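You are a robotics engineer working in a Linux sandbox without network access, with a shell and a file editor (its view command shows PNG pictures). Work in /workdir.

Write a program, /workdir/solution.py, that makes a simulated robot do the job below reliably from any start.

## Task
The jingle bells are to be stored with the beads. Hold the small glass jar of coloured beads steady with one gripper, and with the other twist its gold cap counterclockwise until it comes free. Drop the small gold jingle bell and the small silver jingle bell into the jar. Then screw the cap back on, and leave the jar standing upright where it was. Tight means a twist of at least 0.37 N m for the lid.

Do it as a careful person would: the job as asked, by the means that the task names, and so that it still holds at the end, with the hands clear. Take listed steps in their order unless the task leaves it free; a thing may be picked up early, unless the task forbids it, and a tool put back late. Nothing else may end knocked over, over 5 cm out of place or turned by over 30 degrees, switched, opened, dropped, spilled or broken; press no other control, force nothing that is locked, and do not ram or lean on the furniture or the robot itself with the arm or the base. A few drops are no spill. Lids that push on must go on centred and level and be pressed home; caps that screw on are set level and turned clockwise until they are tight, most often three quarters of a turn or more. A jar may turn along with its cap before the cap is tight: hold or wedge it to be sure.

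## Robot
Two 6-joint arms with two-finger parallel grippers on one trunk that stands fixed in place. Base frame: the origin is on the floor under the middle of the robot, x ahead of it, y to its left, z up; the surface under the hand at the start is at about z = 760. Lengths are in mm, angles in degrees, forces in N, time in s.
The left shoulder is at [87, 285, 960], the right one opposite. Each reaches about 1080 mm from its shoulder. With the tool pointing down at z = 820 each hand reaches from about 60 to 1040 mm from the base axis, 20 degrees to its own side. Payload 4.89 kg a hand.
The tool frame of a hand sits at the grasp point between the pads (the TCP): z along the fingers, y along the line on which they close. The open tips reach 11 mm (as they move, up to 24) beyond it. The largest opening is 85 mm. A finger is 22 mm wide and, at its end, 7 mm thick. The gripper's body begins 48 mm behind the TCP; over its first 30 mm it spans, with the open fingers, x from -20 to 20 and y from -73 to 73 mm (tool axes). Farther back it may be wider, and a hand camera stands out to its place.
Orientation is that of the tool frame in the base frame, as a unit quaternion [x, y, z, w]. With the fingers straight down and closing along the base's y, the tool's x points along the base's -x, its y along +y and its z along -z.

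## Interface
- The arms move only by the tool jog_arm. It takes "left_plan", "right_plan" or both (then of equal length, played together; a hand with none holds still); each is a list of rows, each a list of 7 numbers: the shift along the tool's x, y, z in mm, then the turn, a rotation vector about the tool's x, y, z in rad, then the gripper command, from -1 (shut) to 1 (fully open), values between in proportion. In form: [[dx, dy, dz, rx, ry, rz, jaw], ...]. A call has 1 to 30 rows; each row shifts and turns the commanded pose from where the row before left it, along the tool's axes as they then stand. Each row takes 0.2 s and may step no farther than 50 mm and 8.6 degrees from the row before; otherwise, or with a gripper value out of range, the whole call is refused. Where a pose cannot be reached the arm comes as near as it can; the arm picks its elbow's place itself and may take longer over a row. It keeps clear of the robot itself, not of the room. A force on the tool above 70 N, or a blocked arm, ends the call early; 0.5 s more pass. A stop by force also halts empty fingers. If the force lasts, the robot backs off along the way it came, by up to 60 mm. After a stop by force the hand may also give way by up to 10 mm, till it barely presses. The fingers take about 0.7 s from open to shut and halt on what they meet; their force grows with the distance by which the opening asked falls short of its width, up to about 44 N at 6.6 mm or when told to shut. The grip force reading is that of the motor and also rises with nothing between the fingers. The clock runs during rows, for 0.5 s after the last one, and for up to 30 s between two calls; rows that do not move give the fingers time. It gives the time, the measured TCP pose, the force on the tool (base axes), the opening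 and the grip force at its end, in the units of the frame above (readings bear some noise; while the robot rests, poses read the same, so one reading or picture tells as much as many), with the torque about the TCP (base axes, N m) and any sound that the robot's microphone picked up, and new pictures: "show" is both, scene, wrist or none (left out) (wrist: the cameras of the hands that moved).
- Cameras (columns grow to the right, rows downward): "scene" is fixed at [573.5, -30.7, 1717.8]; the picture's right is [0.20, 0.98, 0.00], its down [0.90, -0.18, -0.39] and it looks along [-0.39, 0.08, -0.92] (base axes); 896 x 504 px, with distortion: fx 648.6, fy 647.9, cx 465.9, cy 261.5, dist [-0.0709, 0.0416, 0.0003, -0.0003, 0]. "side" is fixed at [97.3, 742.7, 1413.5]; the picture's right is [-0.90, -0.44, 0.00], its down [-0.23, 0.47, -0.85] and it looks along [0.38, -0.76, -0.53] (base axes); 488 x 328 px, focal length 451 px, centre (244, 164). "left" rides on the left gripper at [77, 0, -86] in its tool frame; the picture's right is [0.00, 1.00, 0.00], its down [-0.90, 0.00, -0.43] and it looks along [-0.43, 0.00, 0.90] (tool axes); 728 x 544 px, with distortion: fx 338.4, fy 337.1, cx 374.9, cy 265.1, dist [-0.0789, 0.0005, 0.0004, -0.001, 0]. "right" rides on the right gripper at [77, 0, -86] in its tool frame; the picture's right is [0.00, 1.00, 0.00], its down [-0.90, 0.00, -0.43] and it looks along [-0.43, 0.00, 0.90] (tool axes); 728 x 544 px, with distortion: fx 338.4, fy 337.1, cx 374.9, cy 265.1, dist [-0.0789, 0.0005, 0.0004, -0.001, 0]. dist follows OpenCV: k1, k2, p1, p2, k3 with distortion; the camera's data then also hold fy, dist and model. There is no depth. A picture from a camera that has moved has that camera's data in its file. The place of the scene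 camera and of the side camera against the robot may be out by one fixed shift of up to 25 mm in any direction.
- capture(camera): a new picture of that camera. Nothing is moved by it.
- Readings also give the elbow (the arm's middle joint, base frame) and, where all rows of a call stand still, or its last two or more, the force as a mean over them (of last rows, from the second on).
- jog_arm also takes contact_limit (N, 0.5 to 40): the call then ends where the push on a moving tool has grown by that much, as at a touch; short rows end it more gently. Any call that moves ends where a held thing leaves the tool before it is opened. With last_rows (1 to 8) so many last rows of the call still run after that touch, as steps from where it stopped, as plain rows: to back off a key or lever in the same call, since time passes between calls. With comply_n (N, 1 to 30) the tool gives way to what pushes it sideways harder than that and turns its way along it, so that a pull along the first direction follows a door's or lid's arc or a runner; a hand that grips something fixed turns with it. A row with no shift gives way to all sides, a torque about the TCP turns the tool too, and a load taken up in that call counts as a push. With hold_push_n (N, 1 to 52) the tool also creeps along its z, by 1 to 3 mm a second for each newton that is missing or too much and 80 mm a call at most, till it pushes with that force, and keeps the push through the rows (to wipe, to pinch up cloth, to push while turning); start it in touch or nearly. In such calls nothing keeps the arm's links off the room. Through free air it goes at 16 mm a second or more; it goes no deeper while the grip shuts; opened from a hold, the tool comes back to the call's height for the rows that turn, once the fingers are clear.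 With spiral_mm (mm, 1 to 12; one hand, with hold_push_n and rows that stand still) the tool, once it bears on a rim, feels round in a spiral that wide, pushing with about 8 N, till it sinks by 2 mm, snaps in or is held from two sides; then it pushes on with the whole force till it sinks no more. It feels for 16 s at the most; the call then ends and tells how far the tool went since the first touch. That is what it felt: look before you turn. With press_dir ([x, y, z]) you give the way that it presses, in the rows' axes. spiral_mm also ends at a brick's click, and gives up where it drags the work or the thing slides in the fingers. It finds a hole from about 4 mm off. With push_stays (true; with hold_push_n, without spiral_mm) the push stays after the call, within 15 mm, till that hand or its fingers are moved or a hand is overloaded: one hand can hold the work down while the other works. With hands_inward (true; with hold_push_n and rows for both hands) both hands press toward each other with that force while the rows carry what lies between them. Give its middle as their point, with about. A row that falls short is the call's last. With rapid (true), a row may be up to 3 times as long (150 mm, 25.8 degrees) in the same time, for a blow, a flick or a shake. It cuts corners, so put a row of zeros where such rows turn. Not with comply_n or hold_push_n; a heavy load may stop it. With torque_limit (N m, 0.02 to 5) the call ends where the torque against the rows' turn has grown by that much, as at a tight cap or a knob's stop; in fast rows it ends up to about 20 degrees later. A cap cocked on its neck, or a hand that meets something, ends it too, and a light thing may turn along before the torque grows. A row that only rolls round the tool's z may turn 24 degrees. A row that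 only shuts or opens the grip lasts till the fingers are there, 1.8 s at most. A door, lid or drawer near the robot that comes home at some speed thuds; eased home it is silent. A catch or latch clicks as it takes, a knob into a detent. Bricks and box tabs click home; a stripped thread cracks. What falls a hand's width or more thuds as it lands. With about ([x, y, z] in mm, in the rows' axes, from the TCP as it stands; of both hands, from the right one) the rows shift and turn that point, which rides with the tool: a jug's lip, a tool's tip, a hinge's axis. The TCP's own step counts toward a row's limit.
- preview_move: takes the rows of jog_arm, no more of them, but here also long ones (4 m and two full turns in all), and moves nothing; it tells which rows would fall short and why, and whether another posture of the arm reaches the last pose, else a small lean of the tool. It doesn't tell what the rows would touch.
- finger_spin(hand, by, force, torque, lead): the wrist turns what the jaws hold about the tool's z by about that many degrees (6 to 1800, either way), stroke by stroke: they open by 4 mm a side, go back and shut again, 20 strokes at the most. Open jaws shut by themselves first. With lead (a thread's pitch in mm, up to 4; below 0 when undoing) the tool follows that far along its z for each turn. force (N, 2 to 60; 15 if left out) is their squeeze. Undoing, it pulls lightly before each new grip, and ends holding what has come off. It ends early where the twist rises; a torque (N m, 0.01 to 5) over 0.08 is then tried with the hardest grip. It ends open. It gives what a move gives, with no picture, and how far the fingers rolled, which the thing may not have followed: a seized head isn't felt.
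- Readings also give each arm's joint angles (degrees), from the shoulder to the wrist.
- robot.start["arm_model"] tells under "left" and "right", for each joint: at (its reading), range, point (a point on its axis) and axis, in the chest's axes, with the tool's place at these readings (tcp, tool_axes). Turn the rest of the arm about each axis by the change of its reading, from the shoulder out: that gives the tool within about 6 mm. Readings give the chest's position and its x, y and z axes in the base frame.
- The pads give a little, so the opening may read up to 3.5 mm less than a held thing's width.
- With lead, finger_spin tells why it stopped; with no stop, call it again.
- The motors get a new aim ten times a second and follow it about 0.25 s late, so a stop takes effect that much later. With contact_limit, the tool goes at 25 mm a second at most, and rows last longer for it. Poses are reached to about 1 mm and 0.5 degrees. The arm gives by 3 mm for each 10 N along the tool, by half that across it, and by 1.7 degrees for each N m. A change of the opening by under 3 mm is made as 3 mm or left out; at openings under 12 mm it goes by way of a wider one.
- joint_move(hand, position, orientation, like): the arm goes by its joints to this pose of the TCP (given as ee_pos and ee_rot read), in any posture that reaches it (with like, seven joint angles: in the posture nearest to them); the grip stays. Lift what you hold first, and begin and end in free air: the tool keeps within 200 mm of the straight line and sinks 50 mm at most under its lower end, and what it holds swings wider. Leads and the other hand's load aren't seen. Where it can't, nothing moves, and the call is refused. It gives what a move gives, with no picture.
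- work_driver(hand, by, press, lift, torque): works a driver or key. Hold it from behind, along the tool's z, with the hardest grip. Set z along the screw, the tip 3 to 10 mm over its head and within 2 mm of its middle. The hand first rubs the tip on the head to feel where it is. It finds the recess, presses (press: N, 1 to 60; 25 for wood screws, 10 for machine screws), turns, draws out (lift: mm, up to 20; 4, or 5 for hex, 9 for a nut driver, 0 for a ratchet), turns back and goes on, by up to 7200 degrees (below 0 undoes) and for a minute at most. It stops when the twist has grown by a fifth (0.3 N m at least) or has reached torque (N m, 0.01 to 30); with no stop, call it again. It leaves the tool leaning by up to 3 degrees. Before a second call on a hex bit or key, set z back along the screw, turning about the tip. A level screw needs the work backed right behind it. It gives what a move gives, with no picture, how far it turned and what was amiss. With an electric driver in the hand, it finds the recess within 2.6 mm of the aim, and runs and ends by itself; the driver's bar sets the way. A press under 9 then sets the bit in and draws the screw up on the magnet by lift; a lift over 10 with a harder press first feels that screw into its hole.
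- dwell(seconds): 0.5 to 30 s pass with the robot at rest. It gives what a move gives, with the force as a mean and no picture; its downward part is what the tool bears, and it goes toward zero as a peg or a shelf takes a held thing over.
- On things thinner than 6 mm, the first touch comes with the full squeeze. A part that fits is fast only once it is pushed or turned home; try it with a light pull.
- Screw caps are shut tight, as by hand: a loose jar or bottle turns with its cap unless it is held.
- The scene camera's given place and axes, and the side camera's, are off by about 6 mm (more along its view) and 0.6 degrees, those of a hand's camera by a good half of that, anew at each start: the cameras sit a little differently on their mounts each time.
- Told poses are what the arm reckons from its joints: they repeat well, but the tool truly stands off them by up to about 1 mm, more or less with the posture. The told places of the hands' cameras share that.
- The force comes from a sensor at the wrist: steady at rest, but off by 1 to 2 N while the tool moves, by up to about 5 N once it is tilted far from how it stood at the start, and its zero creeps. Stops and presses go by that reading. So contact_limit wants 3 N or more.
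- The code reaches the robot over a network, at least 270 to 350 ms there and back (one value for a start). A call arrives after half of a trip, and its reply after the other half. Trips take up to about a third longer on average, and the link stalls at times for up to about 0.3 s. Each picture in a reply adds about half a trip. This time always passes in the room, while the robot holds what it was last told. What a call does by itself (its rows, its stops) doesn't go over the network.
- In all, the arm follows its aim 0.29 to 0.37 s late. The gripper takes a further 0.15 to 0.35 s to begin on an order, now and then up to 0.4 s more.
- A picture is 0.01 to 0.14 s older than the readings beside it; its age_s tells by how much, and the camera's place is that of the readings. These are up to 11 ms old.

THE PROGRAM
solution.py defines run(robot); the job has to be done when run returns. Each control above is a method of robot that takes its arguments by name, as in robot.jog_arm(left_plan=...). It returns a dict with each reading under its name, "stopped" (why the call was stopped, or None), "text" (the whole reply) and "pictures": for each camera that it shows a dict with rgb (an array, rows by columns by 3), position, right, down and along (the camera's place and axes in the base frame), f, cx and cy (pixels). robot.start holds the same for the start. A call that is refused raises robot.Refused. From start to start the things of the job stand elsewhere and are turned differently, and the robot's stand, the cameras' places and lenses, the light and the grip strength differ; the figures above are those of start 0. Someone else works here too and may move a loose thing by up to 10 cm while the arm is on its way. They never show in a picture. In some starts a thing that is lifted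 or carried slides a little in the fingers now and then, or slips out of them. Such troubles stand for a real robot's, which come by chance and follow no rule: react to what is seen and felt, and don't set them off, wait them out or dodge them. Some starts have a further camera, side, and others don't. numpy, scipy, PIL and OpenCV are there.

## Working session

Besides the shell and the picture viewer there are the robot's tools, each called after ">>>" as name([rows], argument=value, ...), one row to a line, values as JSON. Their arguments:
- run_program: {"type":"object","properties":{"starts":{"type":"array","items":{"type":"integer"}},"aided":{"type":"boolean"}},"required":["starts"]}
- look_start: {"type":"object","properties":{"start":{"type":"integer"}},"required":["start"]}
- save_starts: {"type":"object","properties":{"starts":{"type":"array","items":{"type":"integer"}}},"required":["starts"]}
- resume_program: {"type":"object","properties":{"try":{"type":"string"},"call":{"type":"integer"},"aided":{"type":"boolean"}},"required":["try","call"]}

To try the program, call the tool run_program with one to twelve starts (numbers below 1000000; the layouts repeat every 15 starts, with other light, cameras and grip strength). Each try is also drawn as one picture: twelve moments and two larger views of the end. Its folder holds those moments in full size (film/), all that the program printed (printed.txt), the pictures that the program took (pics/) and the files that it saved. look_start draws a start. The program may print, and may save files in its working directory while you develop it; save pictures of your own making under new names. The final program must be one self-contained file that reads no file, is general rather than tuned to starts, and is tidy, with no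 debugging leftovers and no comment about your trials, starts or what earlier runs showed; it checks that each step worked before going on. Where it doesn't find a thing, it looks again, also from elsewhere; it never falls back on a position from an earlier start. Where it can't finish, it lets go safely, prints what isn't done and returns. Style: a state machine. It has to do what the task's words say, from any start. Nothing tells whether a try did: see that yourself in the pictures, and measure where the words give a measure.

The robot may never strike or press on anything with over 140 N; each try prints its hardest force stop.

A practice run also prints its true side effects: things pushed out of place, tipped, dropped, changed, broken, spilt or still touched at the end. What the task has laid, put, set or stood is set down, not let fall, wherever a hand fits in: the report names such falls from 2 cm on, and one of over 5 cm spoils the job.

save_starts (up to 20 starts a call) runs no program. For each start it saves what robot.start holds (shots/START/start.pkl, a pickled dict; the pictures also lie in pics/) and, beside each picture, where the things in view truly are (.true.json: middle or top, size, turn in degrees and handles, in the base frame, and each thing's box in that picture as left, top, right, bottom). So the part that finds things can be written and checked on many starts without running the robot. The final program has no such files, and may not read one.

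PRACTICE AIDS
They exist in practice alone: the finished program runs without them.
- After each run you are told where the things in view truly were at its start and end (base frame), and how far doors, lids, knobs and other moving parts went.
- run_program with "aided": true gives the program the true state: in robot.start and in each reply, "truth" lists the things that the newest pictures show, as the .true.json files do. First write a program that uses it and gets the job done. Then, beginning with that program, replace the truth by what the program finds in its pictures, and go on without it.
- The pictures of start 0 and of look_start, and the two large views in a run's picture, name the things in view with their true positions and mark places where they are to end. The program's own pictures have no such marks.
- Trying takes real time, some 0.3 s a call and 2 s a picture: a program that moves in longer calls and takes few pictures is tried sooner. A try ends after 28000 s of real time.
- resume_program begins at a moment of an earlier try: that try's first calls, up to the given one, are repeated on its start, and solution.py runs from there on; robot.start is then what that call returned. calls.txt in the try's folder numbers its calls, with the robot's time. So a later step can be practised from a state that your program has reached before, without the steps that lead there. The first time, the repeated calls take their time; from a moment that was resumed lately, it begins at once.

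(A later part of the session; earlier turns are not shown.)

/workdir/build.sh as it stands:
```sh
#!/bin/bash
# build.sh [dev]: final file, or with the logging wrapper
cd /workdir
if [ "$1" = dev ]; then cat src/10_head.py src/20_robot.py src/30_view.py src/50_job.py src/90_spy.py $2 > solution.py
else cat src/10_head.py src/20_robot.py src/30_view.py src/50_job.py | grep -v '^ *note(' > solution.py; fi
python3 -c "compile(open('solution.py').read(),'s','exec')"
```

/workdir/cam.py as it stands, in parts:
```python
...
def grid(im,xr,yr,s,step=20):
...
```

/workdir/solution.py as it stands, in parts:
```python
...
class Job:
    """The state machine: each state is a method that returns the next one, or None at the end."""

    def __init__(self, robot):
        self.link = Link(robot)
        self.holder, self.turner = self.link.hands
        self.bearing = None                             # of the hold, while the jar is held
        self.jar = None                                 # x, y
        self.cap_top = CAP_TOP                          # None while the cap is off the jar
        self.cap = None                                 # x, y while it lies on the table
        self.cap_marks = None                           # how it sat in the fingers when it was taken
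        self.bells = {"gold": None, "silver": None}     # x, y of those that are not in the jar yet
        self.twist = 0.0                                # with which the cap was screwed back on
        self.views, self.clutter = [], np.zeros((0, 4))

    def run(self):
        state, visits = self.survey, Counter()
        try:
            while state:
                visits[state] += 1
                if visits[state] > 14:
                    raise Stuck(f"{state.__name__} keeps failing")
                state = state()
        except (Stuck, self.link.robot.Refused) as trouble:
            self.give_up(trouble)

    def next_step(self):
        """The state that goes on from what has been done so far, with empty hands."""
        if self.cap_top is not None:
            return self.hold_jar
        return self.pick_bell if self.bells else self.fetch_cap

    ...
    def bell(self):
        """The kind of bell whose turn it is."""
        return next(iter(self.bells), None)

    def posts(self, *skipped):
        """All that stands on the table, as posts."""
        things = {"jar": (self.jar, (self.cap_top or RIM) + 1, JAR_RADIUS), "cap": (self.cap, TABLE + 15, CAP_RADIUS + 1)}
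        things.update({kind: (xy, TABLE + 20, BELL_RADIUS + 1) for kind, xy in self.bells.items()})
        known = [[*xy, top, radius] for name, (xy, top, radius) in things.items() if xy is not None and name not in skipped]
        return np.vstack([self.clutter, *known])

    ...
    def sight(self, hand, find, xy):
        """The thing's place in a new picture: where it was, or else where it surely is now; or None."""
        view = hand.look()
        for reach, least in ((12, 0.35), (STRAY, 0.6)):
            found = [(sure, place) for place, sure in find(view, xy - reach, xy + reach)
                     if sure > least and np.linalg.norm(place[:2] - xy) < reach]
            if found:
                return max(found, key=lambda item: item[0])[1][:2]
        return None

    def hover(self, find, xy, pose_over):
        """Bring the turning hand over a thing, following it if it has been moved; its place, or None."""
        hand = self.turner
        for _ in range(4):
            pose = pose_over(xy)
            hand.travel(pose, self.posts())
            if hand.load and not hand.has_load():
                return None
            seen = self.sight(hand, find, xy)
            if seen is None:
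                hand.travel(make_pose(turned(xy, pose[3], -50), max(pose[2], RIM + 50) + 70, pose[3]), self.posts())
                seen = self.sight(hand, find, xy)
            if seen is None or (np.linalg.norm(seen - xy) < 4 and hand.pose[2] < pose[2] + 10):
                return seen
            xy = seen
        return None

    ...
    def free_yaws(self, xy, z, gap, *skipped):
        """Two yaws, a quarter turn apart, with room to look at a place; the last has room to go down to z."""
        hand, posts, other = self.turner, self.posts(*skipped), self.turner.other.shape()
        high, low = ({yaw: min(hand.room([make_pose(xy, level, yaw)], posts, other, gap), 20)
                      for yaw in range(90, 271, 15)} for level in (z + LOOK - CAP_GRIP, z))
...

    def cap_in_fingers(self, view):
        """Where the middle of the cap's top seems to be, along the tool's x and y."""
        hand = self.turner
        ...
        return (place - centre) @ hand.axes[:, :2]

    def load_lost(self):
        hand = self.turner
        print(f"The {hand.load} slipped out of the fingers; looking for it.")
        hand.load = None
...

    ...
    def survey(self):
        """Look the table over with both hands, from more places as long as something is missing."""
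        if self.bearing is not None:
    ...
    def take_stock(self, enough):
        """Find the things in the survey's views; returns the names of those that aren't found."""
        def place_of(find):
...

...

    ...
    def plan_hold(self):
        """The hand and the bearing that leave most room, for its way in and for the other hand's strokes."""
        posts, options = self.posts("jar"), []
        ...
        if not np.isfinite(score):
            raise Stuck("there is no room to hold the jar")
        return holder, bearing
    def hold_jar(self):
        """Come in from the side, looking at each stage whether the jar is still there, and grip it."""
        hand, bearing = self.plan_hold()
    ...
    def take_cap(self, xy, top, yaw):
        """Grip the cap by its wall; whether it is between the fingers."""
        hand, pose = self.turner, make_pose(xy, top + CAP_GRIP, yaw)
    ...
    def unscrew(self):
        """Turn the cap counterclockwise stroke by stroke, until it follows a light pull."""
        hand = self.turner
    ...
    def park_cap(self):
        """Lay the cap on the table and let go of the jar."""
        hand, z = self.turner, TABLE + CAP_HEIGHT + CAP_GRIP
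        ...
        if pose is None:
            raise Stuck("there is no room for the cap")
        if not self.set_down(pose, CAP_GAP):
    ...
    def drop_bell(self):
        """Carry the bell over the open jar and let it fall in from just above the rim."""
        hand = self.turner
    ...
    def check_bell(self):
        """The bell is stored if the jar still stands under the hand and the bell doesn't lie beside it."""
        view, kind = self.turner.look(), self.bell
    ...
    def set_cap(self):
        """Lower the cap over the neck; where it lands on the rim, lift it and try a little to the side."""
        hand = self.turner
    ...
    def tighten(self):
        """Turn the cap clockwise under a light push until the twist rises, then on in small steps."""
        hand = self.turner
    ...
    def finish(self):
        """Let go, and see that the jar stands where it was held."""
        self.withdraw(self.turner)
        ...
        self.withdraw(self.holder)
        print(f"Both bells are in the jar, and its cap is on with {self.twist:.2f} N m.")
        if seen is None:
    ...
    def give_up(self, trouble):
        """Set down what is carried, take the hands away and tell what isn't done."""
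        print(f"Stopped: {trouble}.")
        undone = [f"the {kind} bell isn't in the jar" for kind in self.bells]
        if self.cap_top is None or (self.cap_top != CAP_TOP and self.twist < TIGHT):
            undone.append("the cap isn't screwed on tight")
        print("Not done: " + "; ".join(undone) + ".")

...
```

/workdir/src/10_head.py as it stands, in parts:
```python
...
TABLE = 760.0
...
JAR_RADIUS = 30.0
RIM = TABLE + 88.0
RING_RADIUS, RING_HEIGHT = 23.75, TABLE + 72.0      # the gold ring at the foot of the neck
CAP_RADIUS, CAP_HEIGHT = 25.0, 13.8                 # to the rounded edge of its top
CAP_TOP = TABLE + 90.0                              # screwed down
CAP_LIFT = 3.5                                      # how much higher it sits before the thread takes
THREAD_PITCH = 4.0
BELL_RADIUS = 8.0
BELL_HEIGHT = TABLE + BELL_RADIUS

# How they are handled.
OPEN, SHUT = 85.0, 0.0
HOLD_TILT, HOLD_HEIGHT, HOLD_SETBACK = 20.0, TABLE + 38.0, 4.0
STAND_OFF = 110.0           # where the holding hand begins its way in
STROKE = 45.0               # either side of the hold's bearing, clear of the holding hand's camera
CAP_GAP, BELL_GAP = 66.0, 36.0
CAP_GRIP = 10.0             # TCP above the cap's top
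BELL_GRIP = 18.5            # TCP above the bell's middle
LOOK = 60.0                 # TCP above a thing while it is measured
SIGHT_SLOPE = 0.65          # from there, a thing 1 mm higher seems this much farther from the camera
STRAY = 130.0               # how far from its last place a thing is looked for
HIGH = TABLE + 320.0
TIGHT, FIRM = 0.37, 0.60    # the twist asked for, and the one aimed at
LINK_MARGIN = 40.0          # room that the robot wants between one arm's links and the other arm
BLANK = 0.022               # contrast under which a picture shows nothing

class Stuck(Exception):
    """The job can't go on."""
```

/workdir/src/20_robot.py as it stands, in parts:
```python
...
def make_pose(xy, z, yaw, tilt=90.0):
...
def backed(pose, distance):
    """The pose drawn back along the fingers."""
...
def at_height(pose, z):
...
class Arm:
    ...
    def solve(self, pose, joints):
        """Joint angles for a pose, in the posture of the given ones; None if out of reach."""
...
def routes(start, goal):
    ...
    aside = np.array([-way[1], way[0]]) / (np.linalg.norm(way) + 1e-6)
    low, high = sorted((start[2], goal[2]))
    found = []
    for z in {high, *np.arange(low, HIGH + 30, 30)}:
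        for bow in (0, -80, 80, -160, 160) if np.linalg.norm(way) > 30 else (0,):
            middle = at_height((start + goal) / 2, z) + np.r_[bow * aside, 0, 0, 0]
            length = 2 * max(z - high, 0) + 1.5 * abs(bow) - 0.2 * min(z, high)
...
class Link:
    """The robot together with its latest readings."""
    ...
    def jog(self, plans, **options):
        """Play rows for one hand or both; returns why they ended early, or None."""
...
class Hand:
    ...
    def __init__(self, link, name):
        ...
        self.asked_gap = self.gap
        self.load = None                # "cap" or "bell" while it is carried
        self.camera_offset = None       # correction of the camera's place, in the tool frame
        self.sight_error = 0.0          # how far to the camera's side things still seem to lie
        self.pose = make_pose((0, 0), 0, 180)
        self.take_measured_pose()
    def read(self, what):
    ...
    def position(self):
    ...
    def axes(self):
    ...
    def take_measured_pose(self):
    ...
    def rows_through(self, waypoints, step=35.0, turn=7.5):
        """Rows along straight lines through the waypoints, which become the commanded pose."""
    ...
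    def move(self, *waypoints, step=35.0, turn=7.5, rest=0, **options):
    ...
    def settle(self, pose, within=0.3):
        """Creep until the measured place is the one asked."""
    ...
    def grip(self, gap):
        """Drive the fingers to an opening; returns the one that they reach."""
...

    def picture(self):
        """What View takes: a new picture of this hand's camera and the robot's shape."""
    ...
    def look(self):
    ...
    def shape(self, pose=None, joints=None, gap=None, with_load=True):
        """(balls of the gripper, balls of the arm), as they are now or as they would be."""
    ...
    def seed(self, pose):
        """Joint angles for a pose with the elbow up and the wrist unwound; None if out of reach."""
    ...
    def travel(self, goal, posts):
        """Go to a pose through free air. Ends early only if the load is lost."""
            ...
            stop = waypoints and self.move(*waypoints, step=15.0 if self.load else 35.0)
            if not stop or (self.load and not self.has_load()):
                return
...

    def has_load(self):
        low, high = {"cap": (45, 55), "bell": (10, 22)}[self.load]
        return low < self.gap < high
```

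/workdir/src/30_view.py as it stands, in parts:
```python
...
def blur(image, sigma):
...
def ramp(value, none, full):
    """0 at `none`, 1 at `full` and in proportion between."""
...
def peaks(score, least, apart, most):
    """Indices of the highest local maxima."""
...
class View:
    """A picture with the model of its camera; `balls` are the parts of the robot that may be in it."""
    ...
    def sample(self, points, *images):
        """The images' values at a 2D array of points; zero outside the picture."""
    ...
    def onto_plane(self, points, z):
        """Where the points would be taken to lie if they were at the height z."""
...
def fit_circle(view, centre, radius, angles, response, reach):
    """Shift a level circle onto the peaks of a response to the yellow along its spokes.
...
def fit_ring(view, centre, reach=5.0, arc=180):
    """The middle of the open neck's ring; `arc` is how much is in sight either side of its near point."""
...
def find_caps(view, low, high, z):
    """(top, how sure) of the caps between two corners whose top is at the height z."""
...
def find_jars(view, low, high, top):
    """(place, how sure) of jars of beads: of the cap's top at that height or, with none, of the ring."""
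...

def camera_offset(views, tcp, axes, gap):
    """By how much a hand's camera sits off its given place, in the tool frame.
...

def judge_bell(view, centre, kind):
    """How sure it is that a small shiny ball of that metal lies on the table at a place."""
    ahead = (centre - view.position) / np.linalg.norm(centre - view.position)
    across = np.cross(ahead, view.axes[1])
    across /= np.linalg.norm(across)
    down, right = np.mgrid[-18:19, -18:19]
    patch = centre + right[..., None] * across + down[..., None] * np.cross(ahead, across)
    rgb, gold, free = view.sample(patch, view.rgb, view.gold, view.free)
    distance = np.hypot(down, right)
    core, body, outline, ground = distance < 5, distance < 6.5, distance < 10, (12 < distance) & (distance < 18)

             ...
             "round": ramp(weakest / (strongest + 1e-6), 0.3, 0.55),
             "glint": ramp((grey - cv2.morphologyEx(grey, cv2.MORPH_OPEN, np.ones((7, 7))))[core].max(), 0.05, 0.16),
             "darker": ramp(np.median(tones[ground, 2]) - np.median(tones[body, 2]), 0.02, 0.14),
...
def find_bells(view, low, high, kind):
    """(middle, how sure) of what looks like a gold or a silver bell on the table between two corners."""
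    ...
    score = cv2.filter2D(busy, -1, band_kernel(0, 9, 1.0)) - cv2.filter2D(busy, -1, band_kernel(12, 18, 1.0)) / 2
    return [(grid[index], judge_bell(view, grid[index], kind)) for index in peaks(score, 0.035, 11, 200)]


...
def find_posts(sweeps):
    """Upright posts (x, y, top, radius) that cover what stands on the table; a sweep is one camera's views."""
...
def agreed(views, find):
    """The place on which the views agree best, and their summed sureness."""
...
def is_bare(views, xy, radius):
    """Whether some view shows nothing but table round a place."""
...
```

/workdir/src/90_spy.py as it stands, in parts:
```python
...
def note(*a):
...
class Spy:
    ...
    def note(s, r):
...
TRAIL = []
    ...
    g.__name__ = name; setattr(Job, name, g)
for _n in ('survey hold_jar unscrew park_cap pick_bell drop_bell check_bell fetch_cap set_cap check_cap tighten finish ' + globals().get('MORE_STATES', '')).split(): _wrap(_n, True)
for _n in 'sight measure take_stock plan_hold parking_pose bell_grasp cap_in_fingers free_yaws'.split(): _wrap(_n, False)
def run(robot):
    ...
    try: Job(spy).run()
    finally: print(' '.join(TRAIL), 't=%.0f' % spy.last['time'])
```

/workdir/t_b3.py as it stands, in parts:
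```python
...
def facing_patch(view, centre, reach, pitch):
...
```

View /workdir/tmp/a.png

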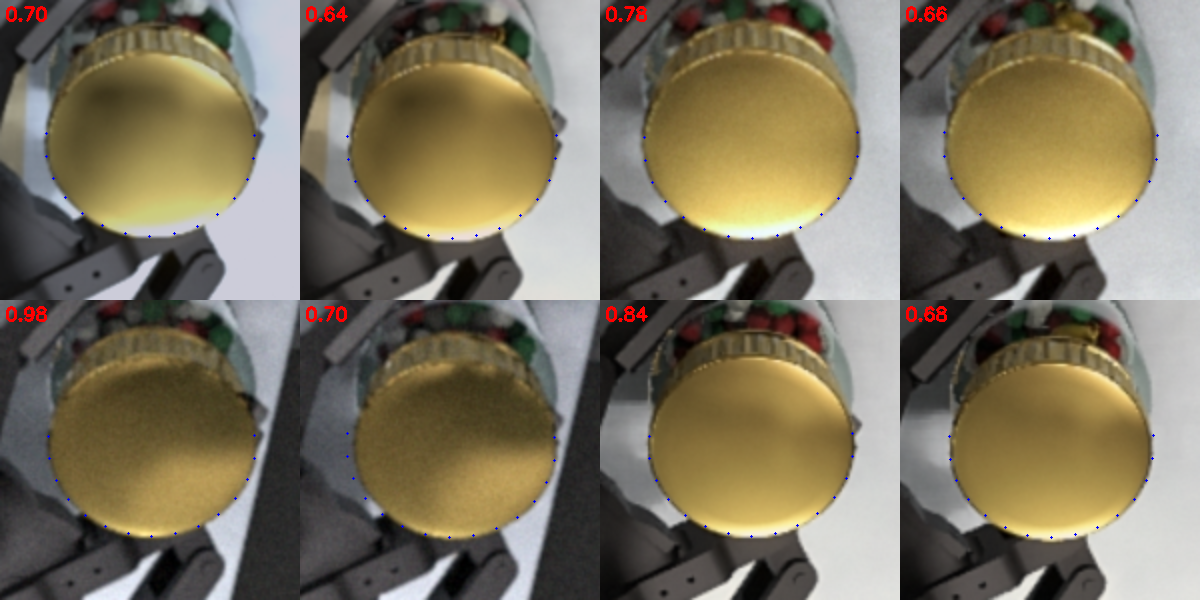

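```bash
cd /workdir; cp -r src tmp/src_v1; cat > src/50_job.py <<'E'


# ---------------------------------------------------------------- the job

def toward(xy, bearing, distance):
    return xy[:2] + distance * np.array([np.cos(np.radians(bearing)), np.sin(np.radians(bearing))])


def apart(a, b):
    """Distance seen from above."""
    return float(np.linalg.norm(a[:2] - b[:2]))


class Job:
    """The state machine: each state is a method that returns the next one, or None at the end.

    survey > hold_jar > aim_at_cap > unscrew > park_cap > (pick_bell > drop_bell > check_bell, twice)
    > measure_neck > fetch_cap > set_cap > check_cap > hold_jar > aim_at_cap > tighten > check_tight > finish

    A step that fails leads back to an earlier one, and to the survey if a thing is out of sight.
    """

    def __init__(self, robot):
        self.link = Link(robot)
        self.holder, self.turner = self.link.hands
        self.bearing = None                             # of the hold, while the jar is held
        self.jar = None                                 # x, y
        self.cap = None                                 # x, y while it lies on the table
        self.cap_top = CAP_TOP                          # its height while it is on the jar, else None
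        self.cap_marks = None                           # how it sat in the fingers when it was taken
        self.opened = False                             # whether the cap has been turned at all
        self.twist = 0.0                                # with which it was screwed back on
        self.bells = {"gold": None, "silver": None}     # x, y of those that are still to be stored
        self.lost_bells = []
        self.views, self.clutter = [], np.zeros((0, 4))

    def run(self):
        state, visits = self.survey, Counter()
        try:
            while state:
                visits[state] += 1
                if visits[state] > MOST_VISITS:
                    raise Stuck(f"{state.__name__} keeps failing")
                state = state()
        except (Stuck, self.link.robot.Refused) as trouble:
            print(f"Stopped: {trouble}.")
            self.let_go()
        self.report()

    def next_step(self):
        """The state that goes on from what has been done so far, with empty hands."""
        if self.cap_top is None:
            return self.pick_bell if self.bells else self.measure_neck
        return self.check_cap if self.opened else self.hold_jar

    def let_go(self):
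        """Put back what is carried and take both hands away, as far as that can be done."""
        for step in (self.put_back, partial(self.withdraw, self.turner), self.release_jar):
            try:
                step()
            except (Stuck, self.link.robot.Refused) as trouble:
                print(f"While letting go: {trouble}.")

    def report(self):
        undone = [f"the {kind} bell isn't in the jar" for kind in self.bells]
        undone += [f"the {kind} bell got out of sight and may not be in the jar" for kind in self.lost_bells]
        if self.opened and self.twist < TIGHT:
            undone.append("the cap isn't screwed on tight")
        if self.jar is None:
            undone.append("the jar isn't seen to stand upright")
        if undone:
            print("Not done: " + "; ".join(undone) + ".")
        else:
            print(f"Both bells are in the jar, and its cap is on with {self.twist:.2f} N m.")

    # ------------------------------------------------------------ finding things

    @property
    def bell(self):
        """The kind of bell whose turn it is."""
        return next(iter(self.bells))

    def posts(self, *skipped):
        """All that stands on the table, as posts."""
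        things = {kind: (xy, TABLE + 20, BELL_RADIUS + 1) for kind, xy in self.bells.items()}
        things["jar"] = self.jar, (self.cap_top or RIM) + 1, JAR_RADIUS
        things["cap"] = self.cap, TABLE + 15, CAP_RADIUS + 1
        return np.vstack([self.clutter] + [[*xy, top, radius] for name, (xy, top, radius) in things.items()
                                           if xy is not None and name not in skipped])

    def sweep(self, ahead, aside):
        """Take both hands round a rectangle above the table; the views of each."""
        shots = {hand: [] for hand in self.link.hands}
        for x, y in ((470, 30), (470, 120), (320, 120), (320, 30)):
            stations = {hand: make_pose((x + ahead, y + aside + 170 * hand.side), HIGH, 180) for hand in shots}
            self.link.jog({hand: hand.rows_through([at_height(hand.pose, max(hand.pose[2], HIGH)), station])
                           for hand, station in stations.items()})
            for hand in shots:
                shots[hand].append(hand.picture())
        for hand in shots:
            if hand.camera_offset is None:
                views = [View(*shot) for shot in shots[hand]]
                hand.camera_offset = camera_offset(views, hand.position, hand.axes, hand.gap)
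        return [[View(*shot, hand.axes @ hand.camera_offset) for shot in shots[hand]] for hand in shots]

    def take_stock(self, enough):
        """Find the things in the survey's views; returns the names of those that aren't found."""
        def place_of(find):
            place, support = agreed(self.views, find)
            return (place[:2] if support > enough else None), support

        tops = (None, CAP_TOP + CAP_LIFT, ON_RIM) if self.opened else (CAP_TOP,)
        (self.jar, _), self.cap_top = max(((place_of(partial(find_jars, top=top)), top) for top in tops),
                                          key=lambda option: option[0][1])
        self.cap = None if self.cap_top else place_of(find_laid_caps)[0]
        self.bells = {kind: place_of(partial(find_bells, kind=kind))[0] for kind in self.bells}
        wanted = {"jar": self.jar, "cap": self.cap_top or self.cap, **self.bells}
        return [name for name, place in wanted.items() if place is None]

    def map_clutter(self, sweeps):
        """Note what else stands on the table."""
        self.clutter = np.zeros((0, 4))
        things, posts = self.posts(), find_posts(sweeps)
        posts = posts[(cdist(posts[:, :2], things[:, :2]) > things[:, 3] + 20).all(axis=1)]
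        posts[posts[:, 2] > TABLE + 85, 2:] = TABLE + 230, 35      # the top of a thin, tall thing hardly shows
        self.clutter = posts

    def sight(self, hand, find, xy):
        """The thing's place in a new picture: where it was, or else where it surely is now; or None."""
        view = hand.look()
        for reach, least in ((12, 0.35), (STRAY, 0.6)):
            found = [(sure, place) for place, sure in find(view, xy - reach, xy + reach)
                     if sure > least and apart(place, xy) < reach]
            if found:
                return max(found, key=lambda item: item[0])[1][:2]
        return None

    def hover(self, find, xy, pose_over):
        """Bring the turning hand over a thing, following it if it has been moved; its place, or None."""
        hand = self.turner
        for _ in range(4):
            pose = pose_over(xy)
            yaws = pose[3], pose[3] - np.copysign(70, pose[3] - 180)
            for viewpoint in [pose] + [make_pose(toward(xy, yaw, -40), RIM + 110, yaw) for yaw in yaws]:
                hand.travel(viewpoint, self.posts())
                if hand.lost_load():
                    return None
                seen = self.sight(hand, find, xy)
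                if seen is not None:
                    break
            else:
                return None
            if apart(seen, xy) < 4:
                hand.travel(pose, self.posts())
                return seen
            xy = seen
        return None

    def measure(self, fit, xy, z, yaws, height_known):
        """(x, y, z) of a gold circle, or None. With the hand turned two ways, the camera's error drops out."""
        hand, views, terms = self.turner, [], []
        for yaw in yaws:
            hand.travel(make_pose(xy, z + LOOK, yaw), self.posts())
            views.append(hand.look())
            terms.append(np.hstack([np.eye(2), hand.axes[:2, :2]]))
        place = np.r_[xy, z]
        for reach in (9.0, 6.0, 5.0):
            seen, shares = zip(*(fit(view, place, reach) for view in views))
            x, y, along, across = np.linalg.solve(np.vstack(terms), np.array(seen)[:, :2].ravel())
            error = along if height_known else hand.sight_error
            place = np.array([x, y, place[2] - (along - error) / SIGHT_SLOPE])
        note("   shares", np.array(shares), along, across)
        if min(shares) < 0.4 or abs(across) > 4 or abs(error) > 6:
            return None
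        hand.sight_error = error
        return place

    def free_yaws(self, xy, z, skipped):
        """Two yaws, a quarter turn apart, with room to look at a place; the last has room to go down to z."""
        hand, posts, other = self.turner, self.posts(skipped), self.holder.shape()
        high, low = ({yaw: min(hand.room([make_pose(xy, level, yaw)], posts, other, CAP_GAP), 20)
                      for yaw in range(90, 271, 15)} for level in (z + LOOK - CAP_GRIP, z))
        return max(((first, last) for first in high for last in low if abs(first - last) == 90),
                   key=lambda pair: min(high[pair[0]], low[pair[1]]) + 0.3 * low[pair[1]]
                   - 0.02 * (abs(pair[0] - hand.pose[3]) + abs(pair[1] - 180)))

    def pinpoint(self, name, find, fit, xy, z, height_known):
        """Follow a gold circle with the open turning hand and measure it; (x, y, z), or None."""
        self.turner.asked_gap = CAP_GAP
        yaws = self.free_yaws(xy, z + CAP_GRIP, name)
        seen = self.hover(find, xy, lambda place: make_pose(place, z + LOOK, yaws[0]))
        if seen is not None and apart(seen, xy) > 10:
            yaws = self.free_yaws(seen, z + CAP_GRIP, name)
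        return None if seen is None else self.measure(fit, seen, z, yaws, height_known)

    def cap_in_fingers(self, view):
        """Where the middle of the cap's top seems to be, along the tool's x and y."""
        hand = self.turner
        centre = hand.position + CAP_GRIP * hand.axes[:, 2]
        arc = view.bearing(centre) + np.radians(np.linspace(-60, 60, 30))
        place, _ = fit_circle(view, centre, CAP_RADIUS, arc, falling_edge, 7.0)
        return (place - centre) @ hand.axes[:, :2]

    # ------------------------------------------------------------ choosing poses

    def hold_pose(self, bearing):
        return backed(make_pose(self.jar, HOLD_HEIGHT, bearing, HOLD_TILT), HOLD_SETBACK)

    def plan_hold(self):
        """The hand and the bearing that leave most room, for its way in and for the other hand's strokes."""
        posts, options = self.posts("jar"), []
        for holder in self.link.hands:
            turner = holder.other
            away = turner.shape(turner.rest, turner.seed(turner.rest))
            for angle in np.arange(15, 100, 7.5):
                bearing = 180 + holder.side * angle
                hold = self.hold_pose(bearing)
                way = [backed(hold, share * STAND_OFF) for share in (1.0, 0.5, 0.0)]
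                way_in = holder.room([at_height(way[0], RIM + 80), *way], posts, away, OPEN)
                if way_in > 0:
                    _, links = holder.shape(hold, holder.seed(hold))
                    strokes = [make_pose(self.jar, CAP_TOP + above, bearing + share * STROKE) for above, share in
                               ((LOOK, 1), (LOOK, -1), (CAP_GRIP, -1), (CAP_GRIP, 0), (CAP_GRIP, 1))]
                    working = turner.room(strokes, posts, (links, links), CAP_GAP)
                    score = min(way_in, 25) + min(working, 15) + 2 * min(working, 0) - 0.05 * abs(angle - 55)
                    options.append((score + 5 * (holder is self.holder), bearing, holder))
        score, bearing, holder = max(options, key=lambda option: option[0], default=(-np.inf, None, None))
        if not np.isfinite(score):
            raise Stuck("there is no room to hold the jar")
        return holder, bearing

    def parking_pose(self):
        """Where the cap is best laid down: on bare table, near the jar and clear of everything; or None."""
        hand, posts, other = self.turner, self.posts(), self.holder.shape()
        options = []
        for xy in [toward(self.jar, bearing, distance) for distance in (105, 135, 170, 210)
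                   for bearing in range(0, 360, 20)]:
            spare = (cdist([xy], posts[:, :2])[0] - posts[:, 3]).min() - CAP_RADIUS
            if spare > 15 and is_bare(self.views, xy, CAP_RADIUS + 25):
                merit = min(spare, 45) / 2 + 8 * is_bare(self.views, xy, CAP_RADIUS + 55) - 0.08 * apart(xy, hand.pose)
                for turn in (0, np.copysign(45, 180 - hand.pose[3])):
                    pose = make_pose(xy, TABLE + CAP_HEIGHT + CAP_GRIP, hand.pose[3] + turn)
                    room = hand.room([backed(pose, 80), pose], posts, other, CAP_GAP)
                    if room > 3:
                        options.append((merit + min(room, 25) - 0.04 * abs(turn), pose))
        return max(options, key=lambda option: option[0], default=(0, None))[1]

    def bell_grasp(self, xy):
        """The pose that takes the bell with most room for the hand; it leans only where it has to."""
        hand, posts, other = self.turner, self.posts(self.bell), self.holder.shape()
        options = []
        for tilt in (90, 75, 105, 60):
            for yaw in range(75, 286, 15):
                pose = backed(make_pose(xy, BELL_HEIGHT + 0.14 * abs(tilt - 90), yaw, tilt), BELL_GRIP)
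                room = hand.room([backed(pose, LOOK - BELL_GRIP), pose], posts, other, BELL_GAP)
                score = min(room, 25) + 2 * min(room, 0) - 0.03 * abs(yaw - 180) - 0.4 * abs(tilt - 90)
                options.append((score, pose))
            score, pose = max(options, key=lambda option: option[0])
            if score > 12:
                break
        return pose

    # ------------------------------------------------------------ small actions

    def withdraw(self, hand):
        if hand.load is None:
            hand.asked_gap = OPEN
        hand.travel(hand.rest, self.posts())

    def release_jar(self):
        """Open the holding hand and back it off; returns where it then sees the capped jar, or None."""
        hand, seen = self.holder, None
        if self.bearing is not None:
            hand.grip(OPEN)
            self.bearing = None
            hand.move(backed(hand.pose, STAND_OFF), step=15)
            if self.twist:
                seen = self.sight(hand, partial(find_jars, top=CAP_TOP), self.jar)
        self.withdraw(hand)
        return seen

    def take_cap(self, xy, top, yaw):
        """Grip the cap by its wall; whether it is between the fingers."""
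        hand, pose = self.turner, make_pose(xy, top + CAP_GRIP, yaw)
        if hand.pose[2] > pose[2] + 8:
            hand.move(backed(pose, 16), step=15)
            if hand.move(pose, step=5, contact_limit=8):
                return False
        else:
            hand.move(pose)
        hand.settle(pose, 0.5)
        return hand.close_on("cap")

    def leave(self, gap):
        """Open the turning hand and draw it back."""
        hand = self.turner
        hand.load = None
        hand.grip(gap)
        hand.move(backed(hand.pose, LOOK - CAP_GRIP), step=15)

    def set_down(self, pose):
        """Carry the load to a pose, lower it until it is borne and let go; whether that was done."""
        hand = self.turner
        hand.travel(at_height(pose, pose[2] + 32), self.posts())
        if not hand.lost_load():
            hand.move(at_height(pose, pose[2] - 12), step=1.5, contact_limit=4)
        if hand.lost_load() or hand.position[2] > pose[2] + 11:
            return False
        self.leave(CAP_GAP if hand.load == "cap" else BELL_GAP)
        return True

    def put_back(self):
        """Set the turning hand's load, if any, down where it was taken."""
        hand = self.turner
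        if hand.load and (hand.lost_load() or not self.set_down(hand.load_source)):
            self.leave(CAP_GAP)

    # ------------------------------------------------------------ states

    def survey(self):
        """Look the table over with both hands, from more places as long as something is missing."""
        if self.views:
            self.withdraw(self.turner)
            self.release_jar()
        sweeps = []
        for ahead, aside in ((0, 0), (60, -170), (60, 170), (210, 0)):
            sweeps += self.sweep(ahead, aside)
            self.views = sum(sweeps, [])
            missing = self.take_stock(enough=0.7 if ahead else 1.1)
            if not missing:
                break
        self.map_clutter(sweeps)
        for name in missing:
            if name not in self.bells or not self.opened:
                raise Stuck(f"can't find the {name}" + " bell" * (name in self.bells))
            del self.bells[name]
            self.lost_bells.append(name)
        return self.next_step()

    def recover_load(self):
        hand = self.turner
        print(f"The {hand.load} slipped out of the fingers; looking for it.")
        hand.load = None
        hand.move(backed(hand.pose, 25), step=10)
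        return self.survey

    def hold_jar(self):
        """Come in from the side, looking at each stage whether the jar is still there, and grip it."""
        hand, bearing = self.plan_hold()
        self.holder, self.turner = hand, hand.other
        self.withdraw(self.turner)
        hand.asked_gap = OPEN
        start = backed(self.hold_pose(bearing), STAND_OFF)
        hand.travel(at_height(start, RIM + 80), self.posts())
        for distance in (STAND_OFF, STAND_OFF / 2, 0.0, None):
            seen = self.sight(hand, partial(find_jars, top=self.cap_top), self.jar)
            if seen is None or apart(seen, self.jar) > (10 if distance == STAND_OFF else 6):
                break
            self.jar = seen
            if distance is None:
                if hand.close_on("jar"):
                    self.bearing = bearing
                    return self.aim_at_cap
            elif hand.move(backed(self.hold_pose(bearing), distance), step=15, contact_limit=8):
                break
        hand.grip(OPEN)
        hand.move(start if hand.pose[2] < start[2] else hand.pose, at_height(start, RIM + 80), step=20)
        if seen is None:
            return self.survey
        self.jar = seen
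        return self.hold_jar

    def aim_at_cap(self):
        """Measure the cap of the held jar, so that the strokes turn it about its own axis."""
        self.turner.asked_gap = CAP_GAP
        swing = STROKE if self.bells else -STROKE
        yaws = self.bearing + swing, self.bearing - swing
        top = self.measure(fit_cap, self.jar, self.cap_top, yaws, height_known=True)
        if top is None:
            return self.survey
        self.jar = top[:2]
        return self.unscrew if self.bells else self.tighten

    def unscrew(self):
        """Turn the cap counterclockwise stroke by stroke, until it follows a light pull."""
        hand = self.turner
        self.opened, self.twist = True, 0.0
        for _ in range(12):
            if not self.take_cap(self.jar, self.cap_top, self.bearing - STROKE):
                break
            self.cap_top += np.clip(CAP_TOP + CAP_LIFT + 1 - self.cap_top, 0, THREAD_PITCH * STROKE / 180)
            end = make_pose(self.jar, self.cap_top + CAP_GRIP, self.bearing + STROKE)
            hand.move(end, rest=2)
            hand.carry("cap")
            before = hand.position[2]
            hand.move(backed(end, 3), step=1.5, rest=2)
            if hand.position[2] - before > 2 and not hand.lost_load():
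                self.cap_top = None
                hand.move(at_height(end, ON_RIM + CAP_GRIP + 12), step=4)
                return self.park_cap
            hand.load = None
            if hand.lost_grip():
                hand.grip(CAP_GAP)
            hand.move(end)
            hand.grip(CAP_GAP)
        self.leave(CAP_GAP)
        return self.survey

    def park_cap(self):
        """Lay the cap on the table and let go of the jar."""
        hand = self.turner
        if hand.lost_load():
            return self.recover_load
        pose = self.parking_pose()
        if pose is None:
            if self.bearing is None:
                raise Stuck("there is no room for the cap")
            self.release_jar()
            return self.park_cap
        if not self.set_down(pose):
            if not hand.lost_load():
                self.clutter = np.vstack([self.clutter, [*pose[:2], hand.position[2] - CAP_GRIP, CAP_RADIUS]])
                hand.move(at_height(pose, RIM))
            return self.park_cap
        self.cap = self.sight(hand, find_laid_caps, pose[:2])
        self.release_jar()
        return self.survey if self.cap is None else self.next_step()

    def pick_bell(self):
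        hand, kind = self.turner, self.bell
        hand.asked_gap = BELL_GAP

        def pose_over(xy):
            self.bells[kind] = xy
            return backed(self.bell_grasp(xy), LOOK - BELL_GRIP)

        seen = self.hover(partial(find_bells, kind=kind), self.bells[kind], pose_over)
        if seen is None:
            return self.survey
        grasp = backed(hand.pose, BELL_GRIP - LOOK) + np.r_[seen - self.bells[kind], 0, 0, 0]
        self.bells[kind] = seen
        hand.move(backed(grasp, 27), step=10)
        hand.move(grasp, step=5, contact_limit=6)
        if not hand.close_on("bell"):
            self.leave(BELL_GAP)
            return self.pick_bell
        hand.carry("bell")
        self.bells[kind] = None
        hand.move(backed(grasp, 27), step=10)
        return self.drop_bell

    def drop_bell(self):
        """Carry the bell over the open jar and let it fall in from just above the rim."""
        hand = self.turner
        yaw = float(np.clip(hand.pose[3], 135, 225))

        def pose_over(xy):
            self.jar = xy
            return make_pose(toward(xy, yaw, -10), RING_HEIGHT + LOOK, yaw)

        seen = None if hand.lost_load() else self.hover(find_open_jars, self.jar, pose_over)
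        if seen is not None and not hand.lost_load():
            self.jar = seen
            hand.move(make_pose(seen, RIM + 39, yaw), make_pose(seen, RIM + 27, yaw), step=5, contact_limit=4)
        if hand.lost_load():
            return self.recover_load
        if seen is None or hand.pose[2] > RIM + 30:
            self.put_back()
            return self.survey
        hand.load = None
        hand.grip(BELL_GAP)
        hand.move(at_height(hand.pose, RING_HEIGHT + LOOK))
        return self.check_bell

    def check_bell(self):
        """The bell is stored if the jar still stands under the hand and the bell doesn't lie beside it."""
        view = self.turner.look()
        _, share = fit_ring(view, np.r_[self.jar, RING_HEIGHT], reach=8.0)
        strays = [place for place, sure in find_bells(view, self.jar - STRAY, self.jar + STRAY, self.bell)
                  if sure > 0.6 and apart(view.onto_plane(place, TABLE + 35), self.jar) > JAR_RADIUS]
        if share < 0.4 or strays:
            return self.survey
        del self.bells[self.bell]
        return self.next_step()

    def measure_neck(self):
        ring = self.pinpoint("jar", find_open_jars, fit_ring, self.jar, RING_HEIGHT, height_known=False)
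        if ring is None:
            return self.survey
        self.jar = ring[:2]
        return self.fetch_cap

    def fetch_cap(self):
        """Take the cap off the table by its very middle."""
        hand = self.turner
        top = self.pinpoint("cap", find_laid_caps, fit_cap, self.cap, TABLE + CAP_HEIGHT, height_known=True)
        if top is None:
            return self.survey
        self.cap = top[:2]
        if not self.take_cap(self.cap, top[2], hand.pose[3]):
            self.leave(CAP_GAP)
            return self.fetch_cap
        self.cap, self.cap_marks = None, self.cap_in_fingers(hand.look())
        hand.carry("cap")
        hand.move(backed(hand.pose, 12), step=6)
        return self.set_cap

    def set_cap(self):
        """Lower the cap over the neck; where it lands on the rim, lift it and try a little to the side."""
        hand, on_rim = self.turner, ON_RIM + CAP_GRIP
        yaw = float(np.clip(hand.pose[3], 135, 225))
        if not hand.lost_load():
            hand.travel(make_pose(self.jar, on_rim + 12, yaw), self.posts())
        if hand.lost_load():
            return self.recover_load
        view = hand.look()
        ring, share = fit_ring(view, np.r_[self.jar, RING_HEIGHT], arc=60)
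        slide = np.abs(self.cap_in_fingers(view) - self.cap_marks).max()
        note("set_cap", ring[:2] - self.jar, share, slide)
        if share < 0.4 or apart(ring, self.jar) > 4 or slide > 1.5:
            self.put_back()
            return self.survey
        places = [toward(self.jar, bearing, distance) for distance, count in ((0.0, 1), (1.3, 6), (2.4, 11))
                  for bearing in np.arange(count) * 360 / count]
        for xy in places:
            pose = make_pose(xy, on_rim + 2.5, yaw)
            hand.move(at_height(hand.pose, max(hand.pose[2], pose[2])), pose, step=5, rest=1)
            hand.settle(pose)
            if not hand.lost_load():
                hand.move(at_height(pose, CAP_TOP + CAP_GRIP - 1), step=1.0, contact_limit=4)
            if hand.lost_load():
                return self.recover_load
            if hand.position[2] < on_rim - 4:
                self.cap_top = CAP_TOP + CAP_LIFT
                self.leave(CAP_GAP)
                return self.check_cap
        hand.move(backed(pose, 10), step=5)
        return self.park_cap

    def check_cap(self):
        """A cap that is to be turned has to sit low and level; one that lies on the rim is lifted off."""
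        hand, find = self.turner, partial(find_jars, top=self.cap_top)
        top = self.pinpoint("jar", find, fit_cap, self.jar, self.cap_top, height_known=False)
        note("check_cap", None if top is None else top - np.r_[self.jar, CAP_TOP])
        if top is None:
            return self.survey
        self.jar, self.cap_top = top[:2], top[2]
        if self.cap_top < CAP_TOP + CAP_LIFT + 2.5:
            return self.hold_jar
        if not self.take_cap(self.jar, self.cap_top, hand.pose[3]):
            self.leave(CAP_GAP)
            return self.check_cap
        self.cap_top = None
        hand.carry("cap")
        hand.move(at_height(hand.pose, ON_RIM + CAP_GRIP + 12), step=4)
        return self.park_cap

    def tighten(self):
        """Turn the cap clockwise under a light push until the twist rises, then on in small steps."""
        hand, start, end = self.turner, self.bearing + STROKE, self.bearing - STROKE
        snug, twist = False, 0.0
        for _ in range(10):
            if not self.take_cap(self.jar, self.cap_top, start):
                self.leave(CAP_GAP)
                return self.survey
            if snug:
                idle = hand.read("torque")[2]
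                while twist < FIRM and hand.pose[3] > end:
                    hand.move(hand.pose - [0, 0, 0, 3, 0], rest=2)
                    twist = max(twist, hand.read("torque")[2] - idle)
                break
            snug = hand.move(make_pose(hand.pose, hand.pose[2], end), turn=5, hold_push_n=5, torque_limit=0.3)
            self.cap_top = max(CAP_TOP, self.cap_top - THREAD_PITCH * (start - hand.pose[3]) / 360)
            hand.grip(CAP_GAP)
            hand.take_measured_pose()
        self.leave(CAP_GAP)
        self.twist = twist
        return self.check_tight

    def check_tight(self):
        """A cap that took the twist high up on the neck is cocked; that one, or a slack one, comes off again."""
        yaws = self.bearing + STROKE, self.bearing - STROKE
        top = self.measure(fit_cap, self.jar, CAP_TOP + 1, yaws, height_known=False)
        note("check_tight", self.twist, None if top is None else top[2] - CAP_TOP)
        if top is not None:
            self.jar, self.cap_top = top[:2], top[2]
            if self.twist > TIGHT + 0.06 and self.cap_top < CAP_TOP + 2.2:
                return self.finish
        return self.unscrew

    def finish(self):
        """Let go, and see that the jar stands where it was held."""
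        self.withdraw(self.turner)
        if self.release_jar() is None:
            self.views = sum(self.sweep(0, 0), [])
            self.take_stock(enough=0.7)


def run(robot):
    Job(robot).run()
E
python3 - <<'E'
import re
p='/workdir/src/10_head.py'; s=open(p).read()
s=s.replace("THREAD_PITCH = 4.0\n","ON_RIM = RIM + CAP_HEIGHT                           # its top where it has missed the neck\nTHREAD_PITCH = 4.0\n")
s=s.replace("BELL_HEIGHT = TABLE + BELL_RADIUS\n","BELL_HEIGHT = TABLE + BELL_RADIUS\nWIDTHS = {\"jar\": (52, 65), \"cap\": (45, 55), \"bell\": (10, 22)}       # as the fingers read them\n")
s=s.replace("BLANK = 0.022 ","MOST_VISITS = 14            # to one state\nBLANK = 0.022 ")
open(p,'w').write(s)

p='/workdir/src/20_robot.py'; s=open(p).read()
s=s.replace('''    low, high = sorted((start[2], goal[2]))
    found = []
    for z in {high, *np.arange(low, HIGH + 30, 30)}:
        for bow in (0, -80, 80, -160, 160) if np.linalg.norm(way) > 30 else (0,):
''','''    far = np.linalg.norm(way) > 30
    low, high = min(start[2], goal[2]), max(start[2], goal[2], RIM + 35 if far else TABLE)
    found = []
    for z in {high, *np.arange(low, HIGH + 30, 30)}:
        for bow in (0, -80, 80, -160, 160) if far else (0,):
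''')
s=s.replace('''        self.load = None                # "cap" or "bell" while it is carried
''','''        self.load = None                # "cap" or "bell" while it is carried
        self.load_source = None         # the pose at which it was taken
        self.closed_gap = 0.0           # where the fingers last halted
''')
s=s.replace('''    def picture(self):''','''    def close_on(self, thing):
        """Shut the fingers; whether they halt at that thing's width."""
        self.closed_gap = self.grip(SHUT)
        return WIDTHS[thing][0] < self.closed_gap < WIDTHS[thing][1]

    def carry(self, thing):
        self.load, self.load_source = thing, self.pose

    def lost_grip(self):
        return self.gap < self.closed_gap - 3.5

    def lost_load(self):
        return self.load is not None and self.lost_grip()

    def picture(self):''')
s=s.replace("if not stop or (self.load and not self.has_load()):","if not stop or self.lost_load():")
s=s[:s.index("\n    def has_load(self):")]
open(p,'w').write(s)

p='/workdir/src/30_view.py'; s=open(p).read()
s=s.replace('''def camera_offset(views''','''def find_open_jars(view, low, high):
    return find_jars(view, low, high, None)


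def find_laid_caps(view, low, high):
    return find_caps(view, low, high, TABLE + CAP_HEIGHT)


def camera_offset(views''')
s=s.replace('''def judge_bell(view, centre, kind):
    """How sure it is that a small shiny ball of that metal lies on the table at a place."""
    ahead = (centre - view.position) / np.linalg.norm(centre - view.position)
    across = np.cross(ahead, view.axes[1])
    across /= np.linalg.norm(across)
    down, right = np.mgrid[-18:19, -18:19]
    patch = centre + right[..., None] * across + down[..., None] * np.cross(ahead, across)
    rgb, gold, free = view.sample(patch, view.rgb, view.gold, view.free)
    distance = np.hypot(down, right)
''','''def facing_patch(view, centre):
    """Points 1 mm apart on a small square that faces the camera, and their distances from its middle."""
    ahead = (centre - view.position) / np.linalg.norm(centre - view.position)
    across = np.cross(ahead, view.axes[1])
    across /= np.linalg.norm(across)
    down, right = np.mgrid[-18:19, -18:19]
    return centre + right[..., None] * across + down[..., None] * np.cross(ahead, across), np.hypot(down, right)


def glints(image, size):
    return cv2.morphologyEx(image, cv2.MORPH_TOPHAT, np.ones((size, size), np.uint8))


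def middle_of_glints(view, centre):
    """The middle of a bell whose outline hardly shows; its glints lie a little above it."""
    for reach in (11, 7):
        patch, distance = facing_patch(view, centre)
        grey = np.log(blur(view.sample(patch, view.grey)[0], 0.6) + 0.15)
        shine = glints(grey, 5) * np.exp(-(distance / reach) ** 4)
        weights = np.maximum(shine - 0.3 * shine.max(), 0).ravel() + 1e-9
        centre = view.onto_plane(np.average(patch.reshape(-1, 3), 0, weights), BELL_HEIGHT + 2) - [0, 0, 2]
    return centre


def judge_bell(view, centre, kind):
    """How sure it is that a small shiny ball of that metal lies on the table at a place."""
    patch, distance = facing_patch(view, centre)
    rgb, gold, free = view.sample(patch, view.rgb, view.gold, view.free)
''')
s=s.replace("ramp((grey - cv2.morphologyEx(grey, cv2.MORPH_OPEN, np.ones((7, 7))))[core].max(), 0.05, 0.16)","ramp(glints(grey, 7)[core].max(), 0.05, 0.16)")
s=s.replace('''    return [(grid[index], judge_bell(view, grid[index], kind)) for index in peaks(score, 0.035, 11, 200)]
''','''    found = [(grid[index], judge_bell(view, grid[index], kind)) for index in peaks(score, 0.035, 11, 200)]
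    return [(middle_of_glints(view, place) if kind == "silver" else place, sure)
            for place, sure in found if sure > 0.3]
''')
open(p,'w').write(s)

p='/workdir/src/90_spy.py'; s=open(p).read()
s=s.replace("survey hold_jar unscrew park_cap pick_bell drop_bell check_bell fetch_cap set_cap check_cap tighten finish ","survey recover_load hold_jar aim_at_cap unscrew park_cap pick_bell drop_bell check_bell measure_neck fetch_cap set_cap check_cap tighten check_tight finish ")
s=s.replace("finally: print(' '.join(TRAIL), 't=%.0f' % spy.last['time'])","""finally:
        t = ' '.join(TRAIL)
        for a, b in (('survey hold_jar aim_at_cap unscrew park_cap', 'OPEN'), ('pick_bell drop_bell check_bell', 'BELL'), ('measure_neck fetch_cap set_cap check_cap', 'CAP'), ('hold_jar aim_at_cap tighten check_tight finish', 'CLOSE')): t = t.replace(a, b)
        print(t)""")
open(p,'w').write(s)
E
./build.sh dev; awk 'length>120{print FILENAME":"FNR": "length}' src/[1-5]*.py
```

```text
(no output)
```

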